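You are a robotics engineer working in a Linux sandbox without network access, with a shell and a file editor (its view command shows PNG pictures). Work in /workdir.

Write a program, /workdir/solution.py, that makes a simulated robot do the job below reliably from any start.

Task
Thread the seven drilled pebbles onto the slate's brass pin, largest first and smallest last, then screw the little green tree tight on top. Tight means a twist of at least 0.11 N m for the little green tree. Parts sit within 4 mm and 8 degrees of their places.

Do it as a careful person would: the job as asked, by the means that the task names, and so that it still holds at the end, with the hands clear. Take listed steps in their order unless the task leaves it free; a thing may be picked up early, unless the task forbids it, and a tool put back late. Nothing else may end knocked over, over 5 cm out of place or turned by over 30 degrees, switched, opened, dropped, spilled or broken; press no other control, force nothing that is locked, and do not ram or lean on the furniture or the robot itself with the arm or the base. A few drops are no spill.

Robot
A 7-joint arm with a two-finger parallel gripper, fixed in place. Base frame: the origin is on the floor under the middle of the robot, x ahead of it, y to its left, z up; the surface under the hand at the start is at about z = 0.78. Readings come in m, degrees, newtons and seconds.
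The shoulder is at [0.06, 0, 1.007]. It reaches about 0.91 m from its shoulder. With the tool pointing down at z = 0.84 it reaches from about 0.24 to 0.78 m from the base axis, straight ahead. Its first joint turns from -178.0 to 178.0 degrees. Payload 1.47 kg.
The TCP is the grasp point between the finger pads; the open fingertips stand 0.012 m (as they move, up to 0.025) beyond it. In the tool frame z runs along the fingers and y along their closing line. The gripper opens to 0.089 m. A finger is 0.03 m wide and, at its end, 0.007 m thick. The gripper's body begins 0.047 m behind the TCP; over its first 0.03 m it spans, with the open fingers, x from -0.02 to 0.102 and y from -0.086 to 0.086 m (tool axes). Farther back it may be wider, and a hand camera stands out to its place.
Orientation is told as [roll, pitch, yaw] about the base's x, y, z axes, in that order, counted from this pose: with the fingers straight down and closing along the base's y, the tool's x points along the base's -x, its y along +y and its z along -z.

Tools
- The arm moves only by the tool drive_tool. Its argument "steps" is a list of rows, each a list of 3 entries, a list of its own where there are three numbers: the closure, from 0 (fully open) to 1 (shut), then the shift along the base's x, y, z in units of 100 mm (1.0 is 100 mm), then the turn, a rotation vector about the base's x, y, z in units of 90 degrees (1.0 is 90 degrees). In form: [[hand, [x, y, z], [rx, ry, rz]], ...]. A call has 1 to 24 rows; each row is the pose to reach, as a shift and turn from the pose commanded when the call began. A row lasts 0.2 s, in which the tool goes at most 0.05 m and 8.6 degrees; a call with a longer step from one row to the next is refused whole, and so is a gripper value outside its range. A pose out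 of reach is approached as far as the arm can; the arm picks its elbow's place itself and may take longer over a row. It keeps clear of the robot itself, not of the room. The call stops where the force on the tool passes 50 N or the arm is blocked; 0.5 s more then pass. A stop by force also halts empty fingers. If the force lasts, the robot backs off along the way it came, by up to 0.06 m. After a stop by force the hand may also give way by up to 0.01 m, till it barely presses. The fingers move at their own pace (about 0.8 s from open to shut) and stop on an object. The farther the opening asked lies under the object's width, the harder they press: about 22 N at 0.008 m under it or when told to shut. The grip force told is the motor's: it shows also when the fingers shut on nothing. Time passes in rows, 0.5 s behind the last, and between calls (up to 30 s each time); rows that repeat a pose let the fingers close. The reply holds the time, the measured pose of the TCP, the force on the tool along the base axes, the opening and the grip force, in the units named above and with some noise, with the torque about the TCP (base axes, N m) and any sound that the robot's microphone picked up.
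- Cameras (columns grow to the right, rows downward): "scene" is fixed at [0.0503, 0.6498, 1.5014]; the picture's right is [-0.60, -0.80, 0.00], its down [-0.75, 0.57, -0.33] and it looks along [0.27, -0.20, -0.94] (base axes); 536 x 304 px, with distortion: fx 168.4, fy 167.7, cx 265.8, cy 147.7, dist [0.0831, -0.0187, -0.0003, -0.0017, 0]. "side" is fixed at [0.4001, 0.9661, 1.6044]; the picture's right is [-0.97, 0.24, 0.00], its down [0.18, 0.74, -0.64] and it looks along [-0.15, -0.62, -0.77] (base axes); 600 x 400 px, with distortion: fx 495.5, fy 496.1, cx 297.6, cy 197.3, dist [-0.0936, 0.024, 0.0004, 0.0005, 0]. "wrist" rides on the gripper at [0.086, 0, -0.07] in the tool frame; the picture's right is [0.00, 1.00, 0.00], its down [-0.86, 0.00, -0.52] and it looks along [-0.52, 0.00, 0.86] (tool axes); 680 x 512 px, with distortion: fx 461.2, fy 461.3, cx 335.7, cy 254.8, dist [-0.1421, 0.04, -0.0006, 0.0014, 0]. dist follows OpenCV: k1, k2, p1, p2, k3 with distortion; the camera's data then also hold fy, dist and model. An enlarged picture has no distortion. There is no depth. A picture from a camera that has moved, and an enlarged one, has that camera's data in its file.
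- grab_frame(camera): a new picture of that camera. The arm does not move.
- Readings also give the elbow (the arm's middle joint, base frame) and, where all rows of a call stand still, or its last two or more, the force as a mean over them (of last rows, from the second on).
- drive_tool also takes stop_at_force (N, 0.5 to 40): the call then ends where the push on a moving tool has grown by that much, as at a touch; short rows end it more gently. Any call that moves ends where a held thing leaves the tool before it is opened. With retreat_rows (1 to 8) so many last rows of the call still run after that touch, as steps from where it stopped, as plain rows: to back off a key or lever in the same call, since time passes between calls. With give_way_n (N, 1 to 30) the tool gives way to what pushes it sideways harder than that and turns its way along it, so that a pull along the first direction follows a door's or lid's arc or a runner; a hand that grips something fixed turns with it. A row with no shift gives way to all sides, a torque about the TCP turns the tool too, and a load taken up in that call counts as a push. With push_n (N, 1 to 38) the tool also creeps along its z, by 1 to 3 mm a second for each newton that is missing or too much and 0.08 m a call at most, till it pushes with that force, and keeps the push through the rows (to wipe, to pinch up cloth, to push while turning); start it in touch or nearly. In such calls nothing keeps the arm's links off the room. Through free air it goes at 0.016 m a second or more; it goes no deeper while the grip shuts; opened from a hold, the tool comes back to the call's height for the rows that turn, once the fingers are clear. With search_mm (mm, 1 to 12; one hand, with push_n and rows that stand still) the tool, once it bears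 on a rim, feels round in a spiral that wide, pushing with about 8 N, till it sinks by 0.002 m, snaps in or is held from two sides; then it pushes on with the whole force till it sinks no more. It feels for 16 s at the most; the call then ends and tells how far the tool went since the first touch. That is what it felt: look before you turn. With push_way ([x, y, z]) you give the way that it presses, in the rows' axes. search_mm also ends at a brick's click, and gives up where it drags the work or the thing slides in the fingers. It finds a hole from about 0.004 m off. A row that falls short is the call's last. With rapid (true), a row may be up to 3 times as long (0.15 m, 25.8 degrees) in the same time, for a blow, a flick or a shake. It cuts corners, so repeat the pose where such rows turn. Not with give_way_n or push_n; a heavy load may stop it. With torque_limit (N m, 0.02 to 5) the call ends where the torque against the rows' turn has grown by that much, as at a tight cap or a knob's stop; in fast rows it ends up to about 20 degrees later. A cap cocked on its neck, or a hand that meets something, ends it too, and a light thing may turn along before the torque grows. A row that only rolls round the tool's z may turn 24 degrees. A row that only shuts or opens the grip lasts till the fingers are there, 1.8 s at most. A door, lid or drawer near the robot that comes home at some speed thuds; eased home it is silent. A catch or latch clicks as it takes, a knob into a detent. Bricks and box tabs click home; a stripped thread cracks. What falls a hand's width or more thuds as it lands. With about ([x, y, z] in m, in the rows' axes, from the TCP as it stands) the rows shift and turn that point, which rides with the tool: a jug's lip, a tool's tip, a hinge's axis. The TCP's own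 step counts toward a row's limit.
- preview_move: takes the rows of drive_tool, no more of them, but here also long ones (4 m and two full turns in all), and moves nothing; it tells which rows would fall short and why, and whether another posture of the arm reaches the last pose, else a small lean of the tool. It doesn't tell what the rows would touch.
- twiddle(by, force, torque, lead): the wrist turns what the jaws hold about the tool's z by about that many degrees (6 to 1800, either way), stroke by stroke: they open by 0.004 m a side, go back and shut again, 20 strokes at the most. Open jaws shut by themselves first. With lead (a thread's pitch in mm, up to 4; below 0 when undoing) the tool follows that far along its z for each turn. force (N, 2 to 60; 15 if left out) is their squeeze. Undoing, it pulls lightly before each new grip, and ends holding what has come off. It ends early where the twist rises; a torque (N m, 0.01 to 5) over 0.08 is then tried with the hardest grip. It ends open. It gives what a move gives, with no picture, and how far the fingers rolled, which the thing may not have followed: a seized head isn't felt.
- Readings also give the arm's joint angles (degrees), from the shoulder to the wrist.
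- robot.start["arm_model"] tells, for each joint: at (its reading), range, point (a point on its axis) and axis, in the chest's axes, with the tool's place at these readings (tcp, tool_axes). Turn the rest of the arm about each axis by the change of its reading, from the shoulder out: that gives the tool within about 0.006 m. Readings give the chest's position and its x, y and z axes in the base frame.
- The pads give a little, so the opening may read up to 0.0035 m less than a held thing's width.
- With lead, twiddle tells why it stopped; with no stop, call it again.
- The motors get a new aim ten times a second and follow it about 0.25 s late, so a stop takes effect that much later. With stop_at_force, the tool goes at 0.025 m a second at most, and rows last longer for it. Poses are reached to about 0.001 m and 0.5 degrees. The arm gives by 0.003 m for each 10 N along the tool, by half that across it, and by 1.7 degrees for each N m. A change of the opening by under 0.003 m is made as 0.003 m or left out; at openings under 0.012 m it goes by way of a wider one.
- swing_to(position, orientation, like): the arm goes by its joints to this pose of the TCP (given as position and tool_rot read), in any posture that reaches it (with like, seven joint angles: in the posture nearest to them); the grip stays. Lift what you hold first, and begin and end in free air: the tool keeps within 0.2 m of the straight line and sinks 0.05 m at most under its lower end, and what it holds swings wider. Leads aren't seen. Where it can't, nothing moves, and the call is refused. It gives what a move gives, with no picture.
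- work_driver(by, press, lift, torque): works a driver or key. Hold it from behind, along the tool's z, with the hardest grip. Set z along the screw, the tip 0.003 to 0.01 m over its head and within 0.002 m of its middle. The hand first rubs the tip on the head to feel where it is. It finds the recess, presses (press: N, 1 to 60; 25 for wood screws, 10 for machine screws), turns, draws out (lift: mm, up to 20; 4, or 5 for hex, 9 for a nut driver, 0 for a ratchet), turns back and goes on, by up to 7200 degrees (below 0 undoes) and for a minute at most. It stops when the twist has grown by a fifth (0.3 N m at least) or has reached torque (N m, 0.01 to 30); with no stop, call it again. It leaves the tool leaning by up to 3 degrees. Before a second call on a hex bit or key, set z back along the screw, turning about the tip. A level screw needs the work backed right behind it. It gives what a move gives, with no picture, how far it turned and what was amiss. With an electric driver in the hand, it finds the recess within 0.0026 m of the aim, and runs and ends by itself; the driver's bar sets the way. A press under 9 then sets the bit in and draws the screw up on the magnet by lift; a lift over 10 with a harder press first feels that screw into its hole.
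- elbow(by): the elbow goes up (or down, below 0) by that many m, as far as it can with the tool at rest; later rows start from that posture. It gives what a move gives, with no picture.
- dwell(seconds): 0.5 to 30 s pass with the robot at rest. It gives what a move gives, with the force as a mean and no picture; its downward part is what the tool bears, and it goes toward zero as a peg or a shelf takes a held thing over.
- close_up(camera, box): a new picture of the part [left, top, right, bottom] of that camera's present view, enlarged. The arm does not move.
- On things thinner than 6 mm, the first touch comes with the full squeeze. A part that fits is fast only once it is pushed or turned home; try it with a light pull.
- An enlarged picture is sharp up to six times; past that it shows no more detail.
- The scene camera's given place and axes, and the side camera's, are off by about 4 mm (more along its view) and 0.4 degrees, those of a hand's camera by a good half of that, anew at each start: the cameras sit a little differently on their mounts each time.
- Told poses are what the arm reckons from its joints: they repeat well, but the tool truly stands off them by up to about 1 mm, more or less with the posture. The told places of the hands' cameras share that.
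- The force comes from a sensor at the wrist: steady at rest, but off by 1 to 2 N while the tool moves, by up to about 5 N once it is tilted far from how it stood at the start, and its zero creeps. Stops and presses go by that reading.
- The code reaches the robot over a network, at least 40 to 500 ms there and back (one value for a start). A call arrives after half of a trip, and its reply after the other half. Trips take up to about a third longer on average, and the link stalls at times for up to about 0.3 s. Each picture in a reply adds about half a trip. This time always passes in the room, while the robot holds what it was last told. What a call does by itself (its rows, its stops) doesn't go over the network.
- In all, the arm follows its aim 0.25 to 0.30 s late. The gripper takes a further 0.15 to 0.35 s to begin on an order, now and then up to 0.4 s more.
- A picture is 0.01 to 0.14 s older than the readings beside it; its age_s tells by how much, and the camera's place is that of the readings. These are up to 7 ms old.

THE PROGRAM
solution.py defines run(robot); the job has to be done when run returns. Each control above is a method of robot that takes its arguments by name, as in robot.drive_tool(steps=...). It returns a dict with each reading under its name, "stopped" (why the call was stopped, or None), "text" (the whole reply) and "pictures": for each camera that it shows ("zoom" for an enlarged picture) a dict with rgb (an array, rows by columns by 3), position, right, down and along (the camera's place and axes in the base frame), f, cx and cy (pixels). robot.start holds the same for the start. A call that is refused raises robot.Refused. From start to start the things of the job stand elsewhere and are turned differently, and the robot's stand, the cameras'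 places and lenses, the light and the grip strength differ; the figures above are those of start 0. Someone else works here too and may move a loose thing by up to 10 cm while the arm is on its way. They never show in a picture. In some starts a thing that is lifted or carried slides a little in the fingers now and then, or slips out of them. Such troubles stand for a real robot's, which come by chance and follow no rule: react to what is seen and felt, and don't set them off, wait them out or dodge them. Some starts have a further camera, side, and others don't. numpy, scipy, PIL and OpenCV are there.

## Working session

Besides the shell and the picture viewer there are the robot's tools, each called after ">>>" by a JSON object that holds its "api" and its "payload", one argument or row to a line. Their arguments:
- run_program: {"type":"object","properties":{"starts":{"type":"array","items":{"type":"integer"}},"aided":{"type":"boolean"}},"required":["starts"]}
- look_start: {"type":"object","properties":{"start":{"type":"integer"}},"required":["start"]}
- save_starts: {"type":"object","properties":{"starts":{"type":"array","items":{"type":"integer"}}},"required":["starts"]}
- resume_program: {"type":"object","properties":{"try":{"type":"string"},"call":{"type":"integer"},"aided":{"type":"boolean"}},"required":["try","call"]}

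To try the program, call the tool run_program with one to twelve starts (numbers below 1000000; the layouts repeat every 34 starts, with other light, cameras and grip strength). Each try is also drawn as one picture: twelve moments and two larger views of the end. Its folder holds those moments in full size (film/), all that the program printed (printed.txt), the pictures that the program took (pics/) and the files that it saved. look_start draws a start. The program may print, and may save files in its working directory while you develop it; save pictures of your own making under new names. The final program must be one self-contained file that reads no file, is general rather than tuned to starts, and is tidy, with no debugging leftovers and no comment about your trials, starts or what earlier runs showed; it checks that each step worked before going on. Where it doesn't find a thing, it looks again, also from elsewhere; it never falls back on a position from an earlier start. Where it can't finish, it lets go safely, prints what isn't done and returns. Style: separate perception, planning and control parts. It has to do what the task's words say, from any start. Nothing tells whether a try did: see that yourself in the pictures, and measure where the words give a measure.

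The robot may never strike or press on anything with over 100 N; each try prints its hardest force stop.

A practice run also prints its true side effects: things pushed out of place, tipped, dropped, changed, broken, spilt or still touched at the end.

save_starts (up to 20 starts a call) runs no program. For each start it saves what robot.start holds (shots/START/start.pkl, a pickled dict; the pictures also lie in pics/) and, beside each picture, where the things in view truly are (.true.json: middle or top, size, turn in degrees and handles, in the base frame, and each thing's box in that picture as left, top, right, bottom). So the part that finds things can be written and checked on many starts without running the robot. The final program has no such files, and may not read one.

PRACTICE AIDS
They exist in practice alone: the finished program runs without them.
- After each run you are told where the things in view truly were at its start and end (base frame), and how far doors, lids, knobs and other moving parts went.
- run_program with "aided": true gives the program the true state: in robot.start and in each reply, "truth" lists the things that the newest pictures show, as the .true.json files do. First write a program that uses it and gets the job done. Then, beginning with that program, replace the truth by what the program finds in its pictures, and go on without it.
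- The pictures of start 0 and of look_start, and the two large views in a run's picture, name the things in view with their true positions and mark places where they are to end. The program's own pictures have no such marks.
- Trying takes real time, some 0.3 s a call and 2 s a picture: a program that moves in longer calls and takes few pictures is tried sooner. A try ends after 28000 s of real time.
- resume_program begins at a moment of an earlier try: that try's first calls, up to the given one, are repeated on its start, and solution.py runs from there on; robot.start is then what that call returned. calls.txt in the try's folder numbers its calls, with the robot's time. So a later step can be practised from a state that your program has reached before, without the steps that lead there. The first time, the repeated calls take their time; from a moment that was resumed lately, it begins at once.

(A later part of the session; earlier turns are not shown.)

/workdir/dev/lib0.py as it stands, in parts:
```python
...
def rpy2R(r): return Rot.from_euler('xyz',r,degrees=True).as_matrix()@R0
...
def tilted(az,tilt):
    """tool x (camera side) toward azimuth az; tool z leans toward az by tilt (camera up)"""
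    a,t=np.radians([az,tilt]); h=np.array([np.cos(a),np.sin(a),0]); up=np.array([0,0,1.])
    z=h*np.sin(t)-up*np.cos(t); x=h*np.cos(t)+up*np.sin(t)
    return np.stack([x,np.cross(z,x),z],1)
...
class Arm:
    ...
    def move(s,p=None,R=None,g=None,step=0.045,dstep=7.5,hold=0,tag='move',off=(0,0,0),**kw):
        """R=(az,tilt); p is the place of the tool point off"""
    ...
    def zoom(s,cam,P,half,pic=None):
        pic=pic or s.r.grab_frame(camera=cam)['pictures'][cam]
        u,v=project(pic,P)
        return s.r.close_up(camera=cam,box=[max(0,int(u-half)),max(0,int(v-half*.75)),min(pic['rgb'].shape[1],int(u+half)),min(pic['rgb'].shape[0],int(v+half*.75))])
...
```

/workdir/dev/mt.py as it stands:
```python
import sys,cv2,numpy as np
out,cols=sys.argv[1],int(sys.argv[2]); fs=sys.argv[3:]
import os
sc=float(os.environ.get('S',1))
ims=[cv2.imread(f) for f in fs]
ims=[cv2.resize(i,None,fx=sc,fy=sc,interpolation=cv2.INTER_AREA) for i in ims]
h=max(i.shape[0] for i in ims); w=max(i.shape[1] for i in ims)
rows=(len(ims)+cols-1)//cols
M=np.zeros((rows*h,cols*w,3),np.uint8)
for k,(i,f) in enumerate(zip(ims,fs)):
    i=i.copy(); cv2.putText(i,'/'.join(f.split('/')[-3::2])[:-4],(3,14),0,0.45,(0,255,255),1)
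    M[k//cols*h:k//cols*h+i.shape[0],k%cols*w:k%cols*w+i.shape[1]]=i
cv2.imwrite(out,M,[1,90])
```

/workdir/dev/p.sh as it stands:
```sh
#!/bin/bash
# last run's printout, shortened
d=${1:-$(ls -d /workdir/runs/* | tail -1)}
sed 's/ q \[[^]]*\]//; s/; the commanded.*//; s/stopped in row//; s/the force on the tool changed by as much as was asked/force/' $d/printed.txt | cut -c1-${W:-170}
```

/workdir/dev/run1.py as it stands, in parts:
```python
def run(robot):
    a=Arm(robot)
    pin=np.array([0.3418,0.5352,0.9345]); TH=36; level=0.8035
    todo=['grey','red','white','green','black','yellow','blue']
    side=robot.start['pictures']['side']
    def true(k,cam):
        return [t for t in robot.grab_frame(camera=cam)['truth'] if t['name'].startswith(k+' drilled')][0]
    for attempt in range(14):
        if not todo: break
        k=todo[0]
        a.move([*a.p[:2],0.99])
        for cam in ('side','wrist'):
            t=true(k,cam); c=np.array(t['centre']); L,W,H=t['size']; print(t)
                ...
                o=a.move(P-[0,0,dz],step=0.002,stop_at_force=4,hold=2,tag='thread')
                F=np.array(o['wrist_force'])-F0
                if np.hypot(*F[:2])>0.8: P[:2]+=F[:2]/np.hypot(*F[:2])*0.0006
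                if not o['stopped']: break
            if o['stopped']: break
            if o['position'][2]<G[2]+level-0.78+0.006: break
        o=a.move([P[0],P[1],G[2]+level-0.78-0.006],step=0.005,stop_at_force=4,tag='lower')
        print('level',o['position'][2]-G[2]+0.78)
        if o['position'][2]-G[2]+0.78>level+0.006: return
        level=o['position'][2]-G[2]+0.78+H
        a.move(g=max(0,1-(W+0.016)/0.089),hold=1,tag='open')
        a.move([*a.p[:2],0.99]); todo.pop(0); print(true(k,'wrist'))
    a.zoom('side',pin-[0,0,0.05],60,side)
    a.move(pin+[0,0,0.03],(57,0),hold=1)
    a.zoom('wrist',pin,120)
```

View /workdir/dev/a.jpg

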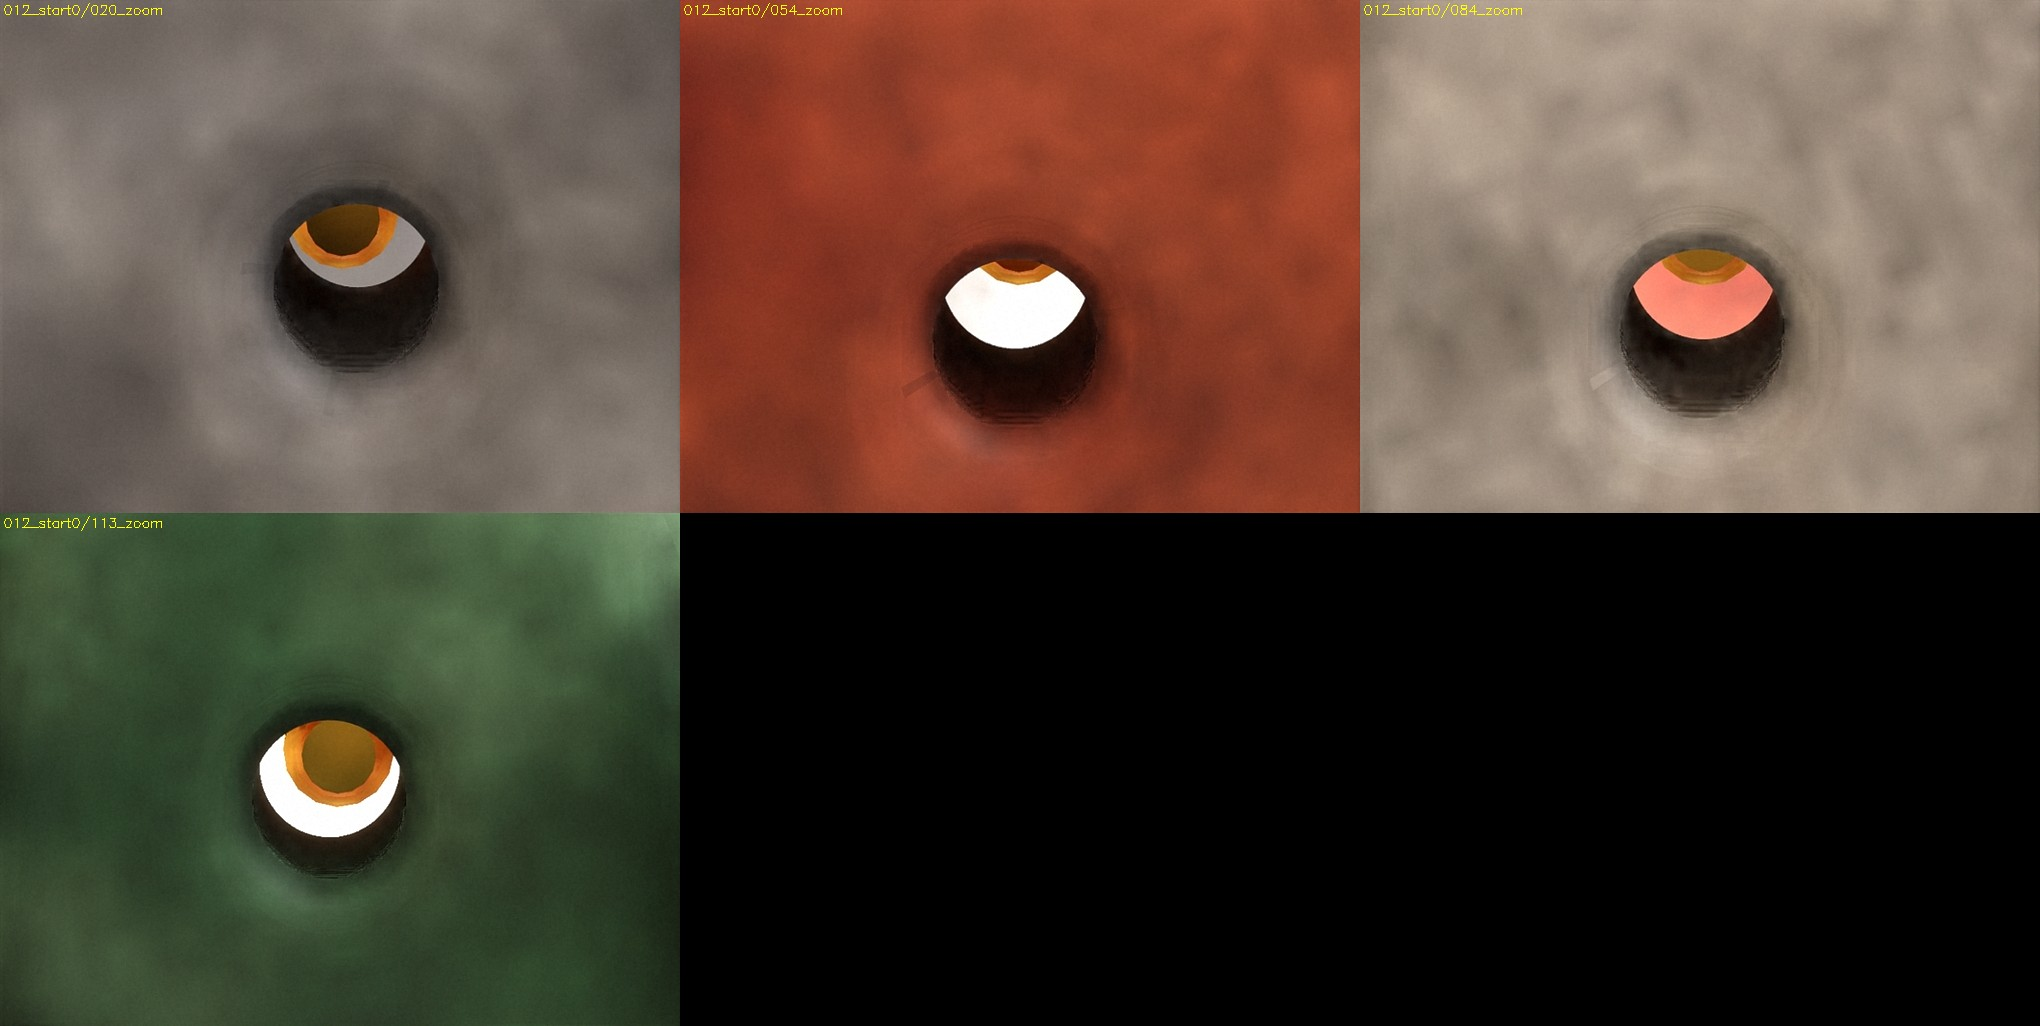

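```bash
cd /workdir; python3 - <<'E'
s=open('dev/run1.py').read()
s=s.replace("level=0.8035","level=0.8745").replace("'grey','red','white','green',","").replace("side=robot.start['pictures']['side']","side=robot.grab_frame(camera='side')['pictures']['side']; a.move(g=0.3,hold=1)").replace("level+0.006: return","level+0.012: return").replace("level=o['position'][2]-G[2]+0.78+H","level+=H")
open('dev/run2.py','w').write(s)
E
cat dev/lib0.py dev/run2.py > solution.py
```

```text
(no output)
```

>>> {"api": "resume_program", "payload": {
  "try": "runs/012_start0",
  "call": 101,
  "aided": true
}}

```text
start 0: the program ran to its end; ended at 242 s after 91 calls; force stops 0; side effects: none; picture: runs/013_start0/film.png
truly, at the start (base frame, m): slate cairn base middle [0.343, 0.536, 0.857], turned -32.0 degrees; grey drilled pebble middle [0.439, 0.32, 0.789], turned 143.0 degrees; red drilled pebble middle [0.204, 0.445, 0.789], turned -32.0 degrees; white drilled pebble middle [0.05, 0.635, 0.789], turned 159.0 degrees; green drilled pebble middle [0.482, 0.444, 0.788], turned -79.0 degrees; black drilled pebble middle [0.562, 0.309, 0.788], turned 27.0 degrees; yellow drilled pebble middle [0.176, 0.53, 0.788], turned 52.0 degrees; blue drilled pebble middle [0.176, 0.623, 0.788], turned -94.0 degrees; little green tree middle [0.335, 0.29, 0.799], turned 116.0 degrees; tree pendant in its resin mould middle [0.672, 0.396, 0.786], turned -45.0 degrees; pliers middle [0.663, 0.498, 0.788], turned 45.0 degrees
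truly, at the end (base frame, m): slate cairn base middle [0.344, 0.536, 0.857], turned -32.0 degrees; grey drilled pebble middle [0.342, 0.535, 0.813], turned -120.0 degrees; red drilled pebble middle [0.343, 0.536, 0.831], turned -120.0 degrees; white drilled pebble middle [0.342, 0.535, 0.849], turned 61.0 degrees; green drilled pebble middle [0.342, 0.536, 0.867], turned -119.0 degrees; black drilled pebble middle [0.341, 0.536, 0.884], turned 60.0 degrees; yellow drilled pebble middle [0.343, 0.535, 0.9], turned 60.0 degrees; blue drilled pebble middle [0.342, 0.535, 0.916], turned -120.0 degrees; little green tree middle [0.335, 0.29, 0.799], turned 116.0 degrees; coiler crank middle [0.419, 0.649, 0.899], turned to 0.0 degrees (shut 0.0, open 360.0); coiler reel middle [0.408, 0.762, 0.82], turned to 0.0 degrees (shut 0.0, open 360.0); bead dish middle [0.565, 0.637, 0.806], turned -45.0 degrees; pliers middle [0.663, 0.498, 0.788], turned 45.0 degrees; lid of the jar of blue glass beads middle [0.633, 0.767, 0.869], turned -45.0 degrees; turquoise sapling set in fresh resin middle [0.296, 0.888, 0.83], turned -45.0 degrees; jar of blue glass beads middle [0.633, 0.767, 0.826], turned -45.0 degrees
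truly, parts that move: coiler crank turns from 0 (shut) to 360 (open) degrees: 0 at the start, 0 to 0 on the way, 0 at the end; bead scale tare button slides from 0 (shut) to 2 (open) mm: -0 at the start, -0 to -0 on the way, -0 at the end; coiler reel turns from 0 (shut) to 360 (open) degrees: 0 at the start, 0 to 0 on the way, 0 at the end; curing cabinet door turns from 0 (shut) to 100 (open) degrees: 0 at the start, 0 to 0 on the way, 0 at the end; start key of the curing cabinet slides from 0 (shut) to 2 (open) mm: -0 at the start, -0 to -0 on the way, -0 at the end
7]   []
move t 224.6 [0.3404, 0.5329, 0.9898] [-0.1, 36.2, -120.1] F [-0.4, 0.0, 0.0] M [-0.02, -0.03, -0.02] op 0.0273 21.8 q [20.1, 6.9, 42.2, 122.6, -17.4, 16.7, 15.7]   []
move t 225.8 [0.3398, 0.5331, 0.969] [-0.1, 36.1, -120.1] F [-0.3, -0.2, 0.0] M [-0.02, -0.02, -0.01] op 0.0273 21.4 q [22.1, 9.1, 39.6, 123.6, -23.1, 14.1, 20.3]   []
{'name': 'blue drilled pebble', 'centre': [0.342, 0.537, 0.947], 'size': [0.035, 0.027, 0.016], 'yaw': -120.0, 'tilt': 1, 'foot_top_z': [0.939, 0.955]}
move t 226.9 [0.3402, 0.5315, 0.9693] [-0.1, 36.2, -120.1] F [-0.4, -0.1, 0.0] M [-0.02, -0.03, -0.02] op 0.0273 22.0 q [21.8, 8.8, 39.8, 123.9, -22.6, 14.0, 19.8]   []
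thread t 229.2 [0.3403, 0.5316, 0.9605] [-0.1, 36.1, -120.1] F [-1.0, -0.2, 0.2] M [-0.02, 0.02, 0.0] op 0.0273 22.2 q [22.9, 9.8, 38.5, 124.2, -25.1, 12.9, 21.8]   []
thread t 230.8 [0.3404, 0.5316, 0.9565] [-0.1, 36.1, -120.1] F [-0.3, -0.1, 0.2] M [-0.03, -0.02, 0.0] op 0.0273 21.4 q [23.6, 10.3, 37.6, 124.4, -26.5, 12.4, 22.9]   []
thread t 232.6 [0.3404, 0.5317, 0.9521] [-0.1, 36.1, -120.1] F [-0.8, -0.2, 0.0] M [-0.03, 0.02, 0.01] op 0.0273 21.7 q [24.2, 10.8, 36.8, 124.5, -27.7, 11.9, 23.9]   []
thread t 234.2 [0.3401, 0.5316, 0.9468] [-0.1, 36.1, -120.1] F [-2.3, -0.2, -0.7] M [0.0, 0.04, 0.02] op 0.0273 21.8 q [24.9, 11.3, 36.0, 124.7, -29.0, 11.2, 25.0]   []
thread t 235.9 [0.3397, 0.5312, 0.9433] [-0.1, 36.1, -120.1] F [-0.9, 0.1, 0.3] M [-0.01, 0.01, 0.0] op 0.0273 21.9 q [25.6, 11.6, 35.1, 124.9, -30.3, 10.7, 26.1]   []
lower t 237.2 [0.3401, 0.5313, 0.9386] [-0.1, 36.2, -120.1] F [-0.6, -0.3, 1.2] M [-0.04, -0.02, -0.01] op 0.0273 22.2 q [26.6, 12.2, 33.9, 124.9, -32.0, 10.1, 27.6] STOP stopped in row 3: the force on the tool changed by as much as was asked; the commanded pose now lies on the row's line, as far along as the tool got []
level 0.9085324032583111
open t 238.2 [0.3401, 0.5313, 0.9385] [0.0, 36.1, -120.1] F [-0.2, -0.2, 0.5] M [-0.02, 0.0, 0.0] op 0.0431 0.0 q [26.6, 12.2, 33.9, 124.9, -32.0, 10.1, 27.6]   []
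move t 239.2 [0.3399, 0.5308, 0.9892] [-0.1, 36.1, -120.1] F [0.0, 0.1, 0.2] M [-0.04, 0.02, 0.01] op 0.0431 0.1 q [19.7, 6.5, 42.5, 123.1, -16.6, 16.6, 15.1]   []
{'name': 'blue drilled pebble', 'centre': [0.342, 0.535, 0.916], 'size': [0.035, 0.027, 0.016], 'yaw': -120.0, 'tilt': 1, 'foot_top_z': [0.908, 0.924]}
move t 241.3 [0.3415, 0.535, 0.964] [0.0, 0.0, -122.8] F [-0.2, 0.1, 0.4] M [-0.01, -0.04, 0.01] op 0.0431 0.1 q [34.0, 32.0, 38.8, 80.8, -20.2, 74.3, 16.9]   []
```

```bash
cd /workdir; d=$(ls -d runs/* | tail -1); dev/p.sh | grep -E "STOP|^level|^grip|SHORT|name" ; tail -1 $d/calls.txt; python3 dev/mt.py dev/a.jpg 3 $(ls $d/pics/*zoom.png | sort | tail -n 5)
```

```text
{'name': 'black drilled pebble', 'centre': [0.562, 0.309, 0.788], 'size': [0.05, 0.037, 0.017], 'yaw': 27.0, 'tilt': 0, 'foot_top_z': [0.78, 0.797]}
{'name': 'black drilled pebble', 'centre': [0.562, 0.309, 0.788], 'size': [0.05, 0.037, 0.017], 'yaw': 27.0, 'tilt': 0, 'foot_top_z': [0.78, 0.797]}
grip t 149.3 [0.5575, 0.3062, 0.8102] [-0.1, 35.8, -153.1] F [-0.1, -0.2, 0.3] M [0.01, -0.01, 0.01] op 0.0369 21.9   []
{'name': 'black drilled pebble', 'centre': [0.343, 0.535, 0.948], 'size': [0.05, 0.037, 0.017], 'yaw': 60.0, 'tilt': 0, 'foot_top_z': [0.939, 0.956]}
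lower t 167.3 [0.3392, 0.5326, 0.9056] [0.1, 35.7, -119.8] F [-0.5, -1.0, 1.0] M [-0.01, -0.06, -0.02] op 0.0369 21.8 STOP  10: force
level 0.8760522345861509
{'name': 'black drilled pebble', 'centre': [0.341, 0.536, 0.884], 'size': [0.05, 0.037, 0.017], 'yaw': 60.0, 'tilt': 1, 'foot_top_z': [0.875, 0.893]}
{'name': 'yellow drilled pebble', 'centre': [0.176, 0.53, 0.788], 'size': [0.042, 0.032, 0.016], 'yaw': 52.0, 'tilt': 0, 'foot_top_z': [0.78, 0.796]}
{'name': 'yellow drilled pebble', 'centre': [0.176, 0.53, 0.788], 'size': [0.042, 0.032, 0.016], 'yaw': 52.0, 'tilt': 0, 'foot_top_z': [0.78, 0.796]}
grip t 181.7 [0.1733, 0.5254, 0.8105] [-0.3, 36.1, -128.2] F [-0.4, -0.1, 0.4] M [-0.02, -0.01, 0.0] op 0.0319 21.8   []
move t 183.6 [0.1719, 0.5256, 1.0109] [-0.2, 36.1, -128.1] F [-0.6, 0.0, 0.3] M [-0.04, -0.04, -0.03] op 0.0 17.8 STOP  5: the held thing left the tool
{'name': 'yellow drilled pebble', 'centre': [0.179, 0.531, 0.788], 'size': [0.042, 0.032, 0.016], 'yaw': 59.0, 'tilt': 0, 'foot_top_z': [0.78, 0.796]}
{'name': 'yellow drilled pebble', 'centre': [0.179, 0.531, 0.788], 'size': [0.042, 0.032, 0.016], 'yaw': 59.0, 'tilt': 0, 'foot_top_z': [0.78, 0.796]}
grip t 192.2 [0.1767, 0.5265, 0.8097] [-0.1, 36.0, -121.3] F [-0.2, -0.3, 0.6] M [-0.05, 0.01, 0.0] op 0.0319 22.0   []
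{'name': 'yellow drilled pebble', 'centre': [0.342, 0.537, 0.949], 'size': [0.042, 0.032, 0.016], 'yaw': 60.0, 'tilt': 0, 'foot_top_z': [0.941, 0.957]}
lower t 208.5 [0.3401, 0.5306, 0.9219] [0.0, 36.0, -120.1] F [-0.2, -0.5, 1.1] M [-0.03, 0.01, 0.02] op 0.0319 22.1 STOP  6: force
level 0.8920451843155164
{'name': 'yellow drilled pebble', 'centre': [0.343, 0.535, 0.9], 'size': [0.042, 0.032, 0.016], 'yaw': 60.0, 'tilt': 1, 'foot_top_z': [0.892, 0.909]}
{'name': 'blue drilled pebble', 'centre': [0.176, 0.623, 0.788], 'size': [0.035, 0.027, 0.016], 'yaw': -94.0, 'tilt': 0, 'foot_top_z': [0.78, 0.796]}
{'name': 'blue drilled pebble', 'centre': [0.176, 0.623, 0.788], 'size': [0.035, 0.027, 0.016], 'yaw': -94.0, 'tilt': 0, 'foot_top_z': [0.78, 0.796]}
grip t 220.4 [0.1756, 0.6182, 0.8098] [0.2, 35.9, -93.9] F [0.0, -0.4, 0.6] M [-0.03, -0.01, 0.01] op 0.0273 22.4   []
{'name': 'blue drilled pebble', 'centre': [0.342, 0.537, 0.947], 'size': [0.035, 0.027, 0.016], 'yaw': -120.0, 'tilt': 1, 'foot_top_z': [0.939, 0.955]}
lower t 237.2 [0.3401, 0.5313, 0.9386] [-0.1, 36.2, -120.1] F [-0.6, -0.3, 1.2] M [-0.04, -0.02, -0.01] op 0.0273 22.2 STOP  3: force
level 0.9085324032583111
{'name': 'blue drilled pebble', 'centre': [0.342, 0.535, 0.916], 'size': [0.035, 0.027, 0.016], 'yaw': -120.0, 'tilt': 1, 'foot_top_z': [0.908, 0.924]}
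192 241.6 s close_up
```

View /workdir/dev/a.jpg

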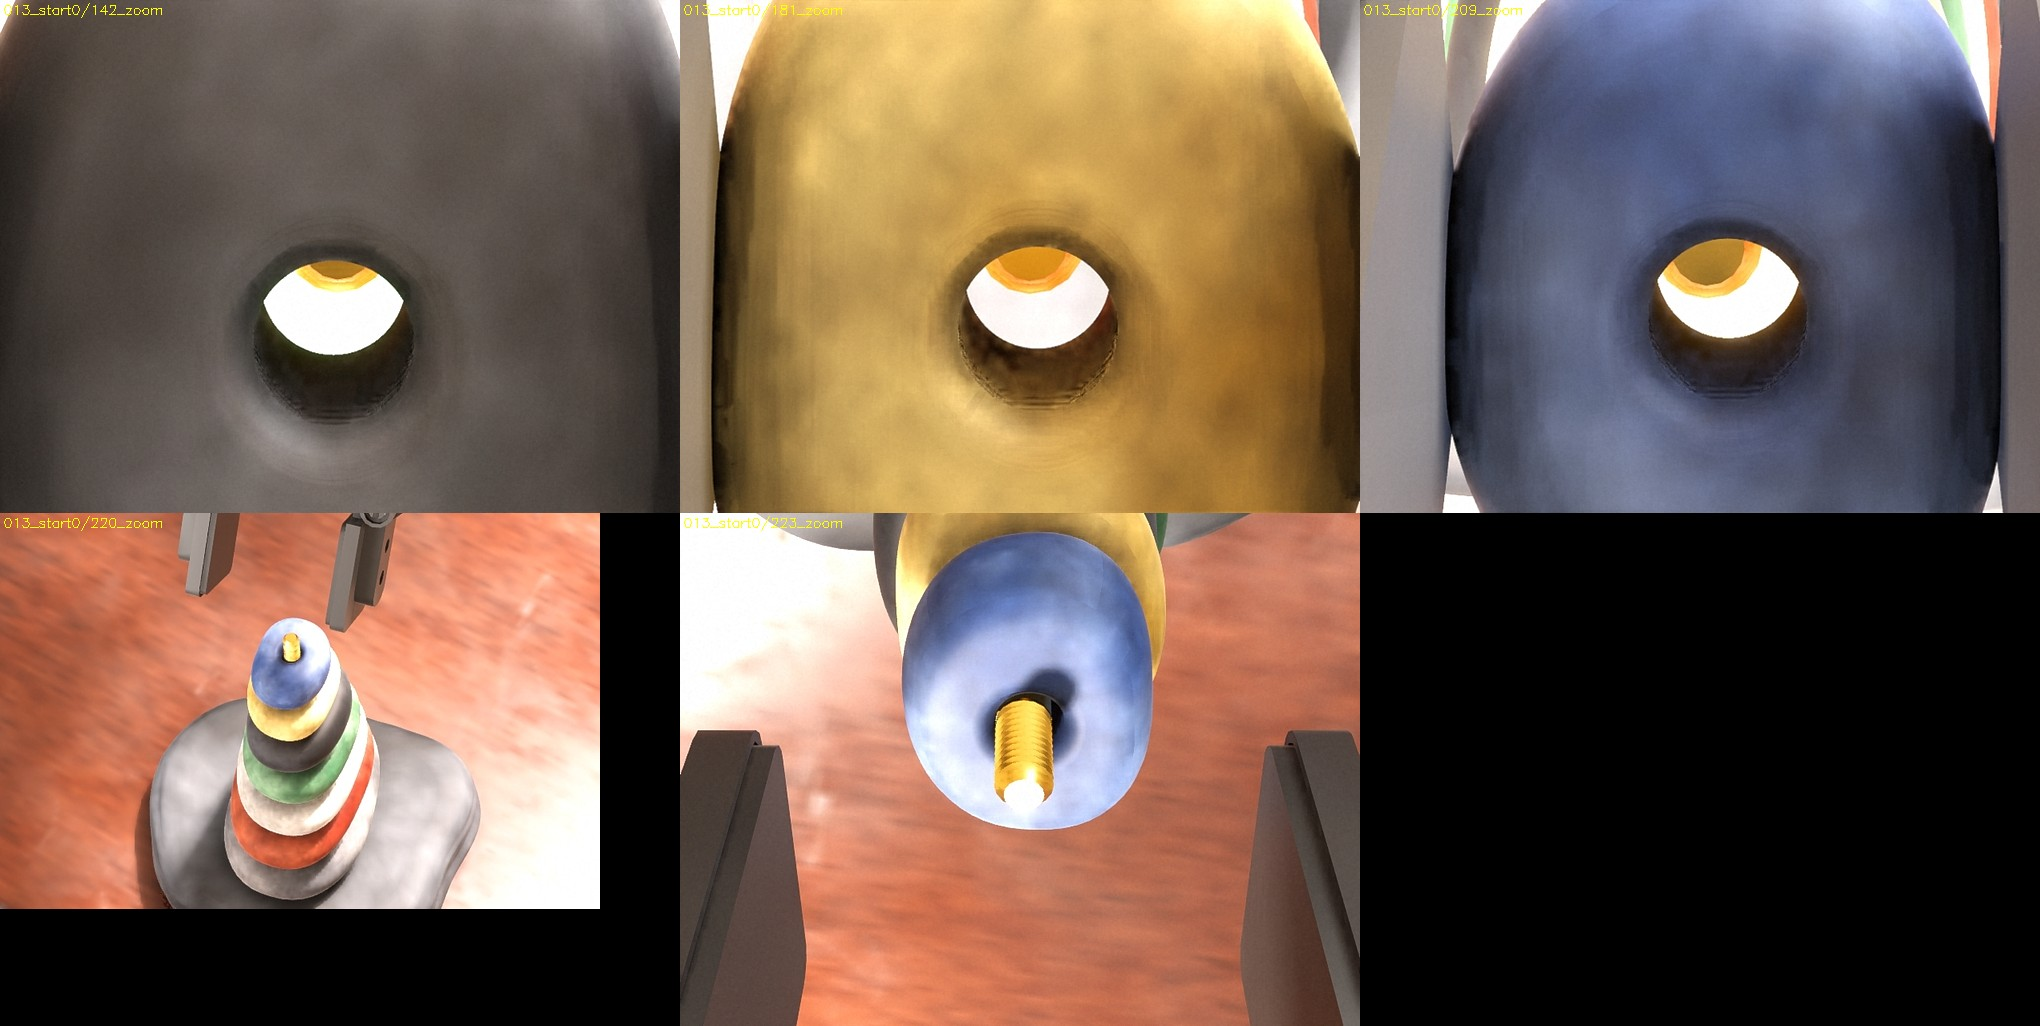

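```bash
cd /workdir; cat > dev/run3.py <<'E'
def hv(az): return np.array([np.cos(np.radians(az)),np.sin(np.radians(az)),0])
def run(robot):
    a=Arm(robot); a.g=0.5
    side=robot.grab_frame(camera='side')['pictures']['side']
    def true(cam='wrist'):
        return [t for t in robot.grab_frame(camera=cam)['truth'] if 'little' in t['name'] or 'slate' in t['name']]
    c=np.array([0.335,0.29,0.799]); az=-64; up=np.array([0,0,1.])
    u=hv(az)*np.cos(np.radians(10))+up*np.sin(np.radians(10)); nut=c-0.0275*u
    R=tilted(az,-10); G=nut-R@np.array([-0.009,0,0.0135]); print(G)
    a.move([*a.p[:2],1.0]); a.move([G[0],G[1],1.0],(az,-10))
    a.move(G+[0,0,0.04],hold=1); a.zoom('wrist',c,170)
    a.move(G,hold=1,step=0.01); a.move(g=1,hold=2,tag='grip')
    a.zoom('wrist',nut,110); print(true())
    loc=rpy2R(a.last['tool_rot']).T@(nut-0.0075*u-a.last['position']); print('loc',loc)
    a.move(G+[0,0,0.2],step=0.02); print(true())
    pin=np.array([0.3418,0.5352,0.935])
    a.move([0.30,0.45,1.0],(60,0)); 
    a.move(pin+[0,0,0.03],(60,70),off=loc,hold=2); print(true())
    a.move(pin+[0,0,0.006],off=loc,hold=2)
    a.zoom('wrist',pin+[0,0,0.012],110); a.zoom('side',pin+[0,0,0.02],50,side); print(true())
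E
cat dev/lib0.py dev/run3.py > solution.py
```

```text
(no output)
```

>>> {"api": "resume_program", "payload": {
  "try": "runs/013_start0",
  "call": 192,
  "aided": true
}}

```text
start 0: the program ran to its end; ended at 265 s after 21 calls; force stops 0; side effects: cairn tree is still touched; picture: runs/014_start0/film.png
truly, at the start (base frame, m): slate cairn base middle [0.343, 0.536, 0.857], turned -32.0 degrees; grey drilled pebble middle [0.439, 0.32, 0.789], turned 143.0 degrees; red drilled pebble middle [0.204, 0.445, 0.789], turned -32.0 degrees; white drilled pebble middle [0.05, 0.635, 0.789], turned 159.0 degrees; green drilled pebble middle [0.482, 0.444, 0.788], turned -79.0 degrees; black drilled pebble middle [0.562, 0.309, 0.788], turned 27.0 degrees; yellow drilled pebble middle [0.176, 0.53, 0.788], turned 52.0 degrees; blue drilled pebble middle [0.176, 0.623, 0.788], turned -94.0 degrees; little green tree middle [0.335, 0.29, 0.799], turned 116.0 degrees; tree pendant in its resin mould middle [0.672, 0.396, 0.786], turned -45.0 degrees; pliers middle [0.663, 0.498, 0.788], turned 45.0 degrees
truly, at the end (base frame, m): slate cairn base middle [0.31, 0.557, 0.857], turned -30.0 degrees; grey drilled pebble middle [0.308, 0.556, 0.813], turned -118.0 degrees; red drilled pebble middle [0.309, 0.557, 0.831], turned -118.0 degrees; white drilled pebble middle [0.309, 0.557, 0.849], turned 63.0 degrees; green drilled pebble middle [0.308, 0.557, 0.867], turned -117.0 degrees; black drilled pebble middle [0.562, 0.302, 0.788], turned 26.0 degrees; yellow drilled pebble middle [0.276, 0.464, 0.788], turned -10.0 degrees; blue drilled pebble middle [0.347, 0.459, 0.788], turned 56.0 degrees; little green tree middle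 [0.342, 0.536, 0.974], turned -120.0 degrees; coiler crank middle [0.419, 0.649, 0.899], turned to 0.0 degrees (shut 0.0, open 360.0); coiler reel middle [0.408, 0.762, 0.82], turned to 0.0 degrees (shut 0.0, open 360.0); bead dish middle [0.565, 0.637, 0.806], turned -45.0 degrees; twisted brass offcut middle [0.557, 0.748, 0.781], turned -45.0 degrees; turntable switch middle [0.452, 0.832, 0.802], slid to 0.0 (shut 0.0, open 0.016); pliers middle [0.663, 0.498, 0.788], turned 45.0 degrees; lid of the jar of blue glass beads middle [0.633, 0.767, 0.869], turned -45.0 degrees
truly, parts that move: coiler crank turns from 0 (shut) to 360 (open) degrees: 0 at the start, 0 to 0 on the way, 0 at the end; coiler reel turns from 0 (shut) to 360 (open) degrees: 0 at the start, 0 to 0 on the way, 0 at the end; bead scale tare button slides from 0 (shut) to 2 (open) mm: -0 at the start, -0 to -0 on the way, -0 at the end; curing cabinet door turns from 0 (shut) to 100 (open) degrees: 0 at the start, 0 to 0 on the way, 0 at the end; start key of the curing cabinet slides from 0 (shut) to 2 (open) mm: -0 at the start, -0 to -0 on the way, -0 at the end; turntable switch slides from 0 (shut) to 16 (open) mm: 0 at the start, 0 to 0 on the way, 0 at the end
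2, 0.2, 0.1] M [-0.03, -0.03, 0.01] op 0.0431 0.2 q [15.7, -18.0, 25.1, 128.9, 19.0, 66.0, 96.3]   []
move t 247.3 [0.3282, 0.3046, 0.8463] [-0.1, -10.1, 116.1] F [-0.1, -0.1, 0.3] M [0.0, -0.02, 0.01] op 0.0431 0.0 q [15.9, -3.1, 29.3, 143.0, 18.3, 37.6, 94.8]   []
move t 249.5 [0.328, 0.304, 0.8057] [-0.1, -10.1, 116.1] F [-0.3, -0.3, 0.4] M [0.02, -0.04, 0.01] op 0.0431 0.1 q [16.2, 3.6, 29.4, 144.8, 15.9, 29.4, 95.8]   []
grip t 251.3 [0.328, 0.304, 0.8067] [-0.1, -10.1, 116.1] F [-0.6, 0.2, 2.6] M [-0.07, 0.03, 0.02] op 0.0251 21.4 q [16.2, 3.5, 29.4, 144.7, 15.8, 29.7, 95.9]   []
[{'name': 'slate cairn base', 'centre': [0.31, 0.557, 0.857], 'size': [0.137, 0.114, 0.155], 'yaw': -30.0, 'tilt': 0, 'foot_top_z': [0.78, 0.935]}, {'name': 'little green tree', 'centre': [0.335, 0.29, 0.799], 'size': [0.044, 0.044, 0.07], 'yaw': 117.0, 'tilt': 80, 'foot_top_z': [0.771, 0.827]}]
loc [-0.01610852 -0.00015777  0.01686422]
move t 255.1 [0.3278, 0.3043, 1.0053] [-0.1, -10.2, 116.1] F [0.1, -0.3, -0.7] M [0.05, 0.02, 0.01] op 0.0251 21.8 q [15.3, -18.1, 25.2, 128.1, 19.0, 67.0, 96.3]   []
[{'name': 'slate cairn base', 'centre': [0.31, 0.557, 0.857], 'size': [0.137, 0.114, 0.155], 'yaw': -30.0, 'tilt': 0, 'foot_top_z': [0.78, 0.935]}, {'name': 'little green tree', 'centre': [0.335, 0.29, 0.997], 'size': [0.044, 0.044, 0.07], 'yaw': 117.0, 'tilt': 80, 'foot_top_z': [0.969, 1.025]}]
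move t 259.3 [0.2996, 0.4505, 0.9998] [0.1, -0.1, -119.8] F [-0.7, -0.2, -0.3] M [0.01, -0.1, 0.01] op 0.0251 21.9 q [28.2, 8.2, 36.1, 103.4, -5.2, 70.1, 5.6]   []
move t 263.1 [0.3365, 0.5262, 0.9854] [-0.4, 69.7, -120.2] F [-0.2, -0.1, -0.3] M [-0.08, 0.03, 0.0] op 0.0251 21.7 q [-69.6, -22.1, 126.4, 140.7, -10.3, -45.6, 23.5]   []
[{'name': 'slate cairn base', 'centre': [0.31, 0.557, 0.857], 'size': [0.137, 0.114, 0.155], 'yaw': -30.0, 'tilt': 0, 'foot_top_z': [0.78, 0.935]}, {'name': 'little green tree', 'centre': [0.342, 0.536, 0.998], 'size': [0.044, 0.044, 0.07], 'yaw': -120.0, 'tilt': 1, 'foot_top_z': [0.963, 1.033]}]
move t 264.5 [0.3363, 0.5262, 0.9607] [-0.4, 69.7, -120.1] F [-0.3, -0.3, -0.1] M [-0.08, 0.03, 0.01] op 0.0251 21.9 q [-72.0, -27.4, 128.4, 140.4, -9.9, -49.7, 26.4]   []
[{'name': 'slate cairn base', 'centre': [0.31, 0.557, 0.857], 'size': [0.137, 0.114, 0.155], 'yaw': -30.0, 'tilt': 0, 'foot_top_z': [0.78, 0.935]}, {'name': 'little green tree', 'centre': [0.342, 0.536, 0.974], 'size': [0.044, 0.044, 0.07], 'yaw': -120.0, 'tilt': 1, 'foot_top_z': [0.938, 1.009]}]
```

```bash
cd /workdir; d=$(ls -d runs/* | tail -1); cut -c1-330 $d/printed.txt; tail -1 $d/calls.txt; python3 dev/mt.py dev/a.jpg 3 $(ls $d/pics/*zoom.png | sort | tail -n 4) $(ls $d/pics/*wrist.png | sort | tail -n 1)
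```

```text
[0.32804099 0.30426808 0.80595675]
move t 241.4 [0.3438, 0.5341, 0.9996] [-0.3, 0.2, -123.1] F [-0.1, 0.1, -0.3] M [-0.03, -0.03, 0.0] op 0.0431 0.0 q [33.7, 31.4, 40.3, 76.1, -19.8, 79.3, 16.4]   []
move t 245.6 [0.3276, 0.3043, 0.9999] [-0.2, -10.1, 116.0] F [-0.2, 0.2, 0.1] M [-0.03, -0.03, 0.01] op 0.0431 0.2 q [15.7, -18.0, 25.1, 128.9, 19.0, 66.0, 96.3]   []
move t 247.3 [0.3282, 0.3046, 0.8463] [-0.1, -10.1, 116.1] F [-0.1, -0.1, 0.3] M [0.0, -0.02, 0.01] op 0.0431 0.0 q [15.9, -3.1, 29.3, 143.0, 18.3, 37.6, 94.8]   []
move t 249.5 [0.328, 0.304, 0.8057] [-0.1, -10.1, 116.1] F [-0.3, -0.3, 0.4] M [0.02, -0.04, 0.01] op 0.0431 0.1 q [16.2, 3.6, 29.4, 144.8, 15.9, 29.4, 95.8]   []
grip t 251.3 [0.328, 0.304, 0.8067] [-0.1, -10.1, 116.1] F [-0.6, 0.2, 2.6] M [-0.07, 0.03, 0.02] op 0.0251 21.4 q [16.2, 3.5, 29.4, 144.7, 15.8, 29.7, 95.9]   []
[{'name': 'slate cairn base', 'centre': [0.31, 0.557, 0.857], 'size': [0.137, 0.114, 0.155], 'yaw': -30.0, 'tilt': 0, 'foot_top_z': [0.78, 0.935]}, {'name': 'little green tree', 'centre': [0.335, 0.29, 0.799], 'size': [0.044, 0.044, 0.07], 'yaw': 117.0, 'tilt': 80, 'foot_top_z': [0.771, 0.827]}]
loc [-0.01610852 -0.00015777  0.01686422]
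move t 255.1 [0.3278, 0.3043, 1.0053] [-0.1, -10.2, 116.1] F [0.1, -0.3, -0.7] M [0.05, 0.02, 0.01] op 0.0251 21.8 q [15.3, -18.1, 25.2, 128.1, 19.0, 67.0, 96.3]   []
[{'name': 'slate cairn base', 'centre': [0.31, 0.557, 0.857], 'size': [0.137, 0.114, 0.155], 'yaw': -30.0, 'tilt': 0, 'foot_top_z': [0.78, 0.935]}, {'name': 'little green tree', 'centre': [0.335, 0.29, 0.997], 'size': [0.044, 0.044, 0.07], 'yaw': 117.0, 'tilt': 80, 'foot_top_z': [0.969, 1.025]}]
move t 259.3 [0.2996, 0.4505, 0.9998] [0.1, -0.1, -119.8] F [-0.7, -0.2, -0.3] M [0.01, -0.1, 0.01] op 0.0251 21.9 q [28.2, 8.2, 36.1, 103.4, -5.2, 70.1, 5.6]   []
move t 263.1 [0.3365, 0.5262, 0.9854] [-0.4, 69.7, -120.2] F [-0.2, -0.1, -0.3] M [-0.08, 0.03, 0.0] op 0.0251 21.7 q [-69.6, -22.1, 126.4, 140.7, -10.3, -45.6, 23.5]   []
[{'name': 'slate cairn base', 'centre': [0.31, 0.557, 0.857], 'size': [0.137, 0.114, 0.155], 'yaw': -30.0, 'tilt': 0, 'foot_top_z': [0.78, 0.935]}, {'name': 'little green tree', 'centre': [0.342, 0.536, 0.998], 'size': [0.044, 0.044, 0.07], 'yaw': -120.0, 'tilt': 1, 'foot_top_z': [0.963, 1.033]}]
move t 264.5 [0.3363, 0.5262, 0.9607] [-0.4, 69.7, -120.1] F [-0.3, -0.3, -0.1] M [-0.08, 0.03, 0.01] op 0.0251 21.9 q [-72.0, -27.4, 128.4, 140.4, -9.9, -49.7, 26.4]   []
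[{'name': 'slate cairn base', 'centre': [0.31, 0.557, 0.857], 'size': [0.137, 0.114, 0.155], 'yaw': -30.0, 'tilt': 0, 'foot_top_z': [0.78, 0.935]}, {'name': 'little green tree', 'centre': [0.342, 0.536, 0.974], 'size': [0.044, 0.044, 0.07], 'yaw': -120.0, 'tilt': 1, 'foot_top_z': [0.938, 1.009]}]
213 264.9 s grab_frame
```

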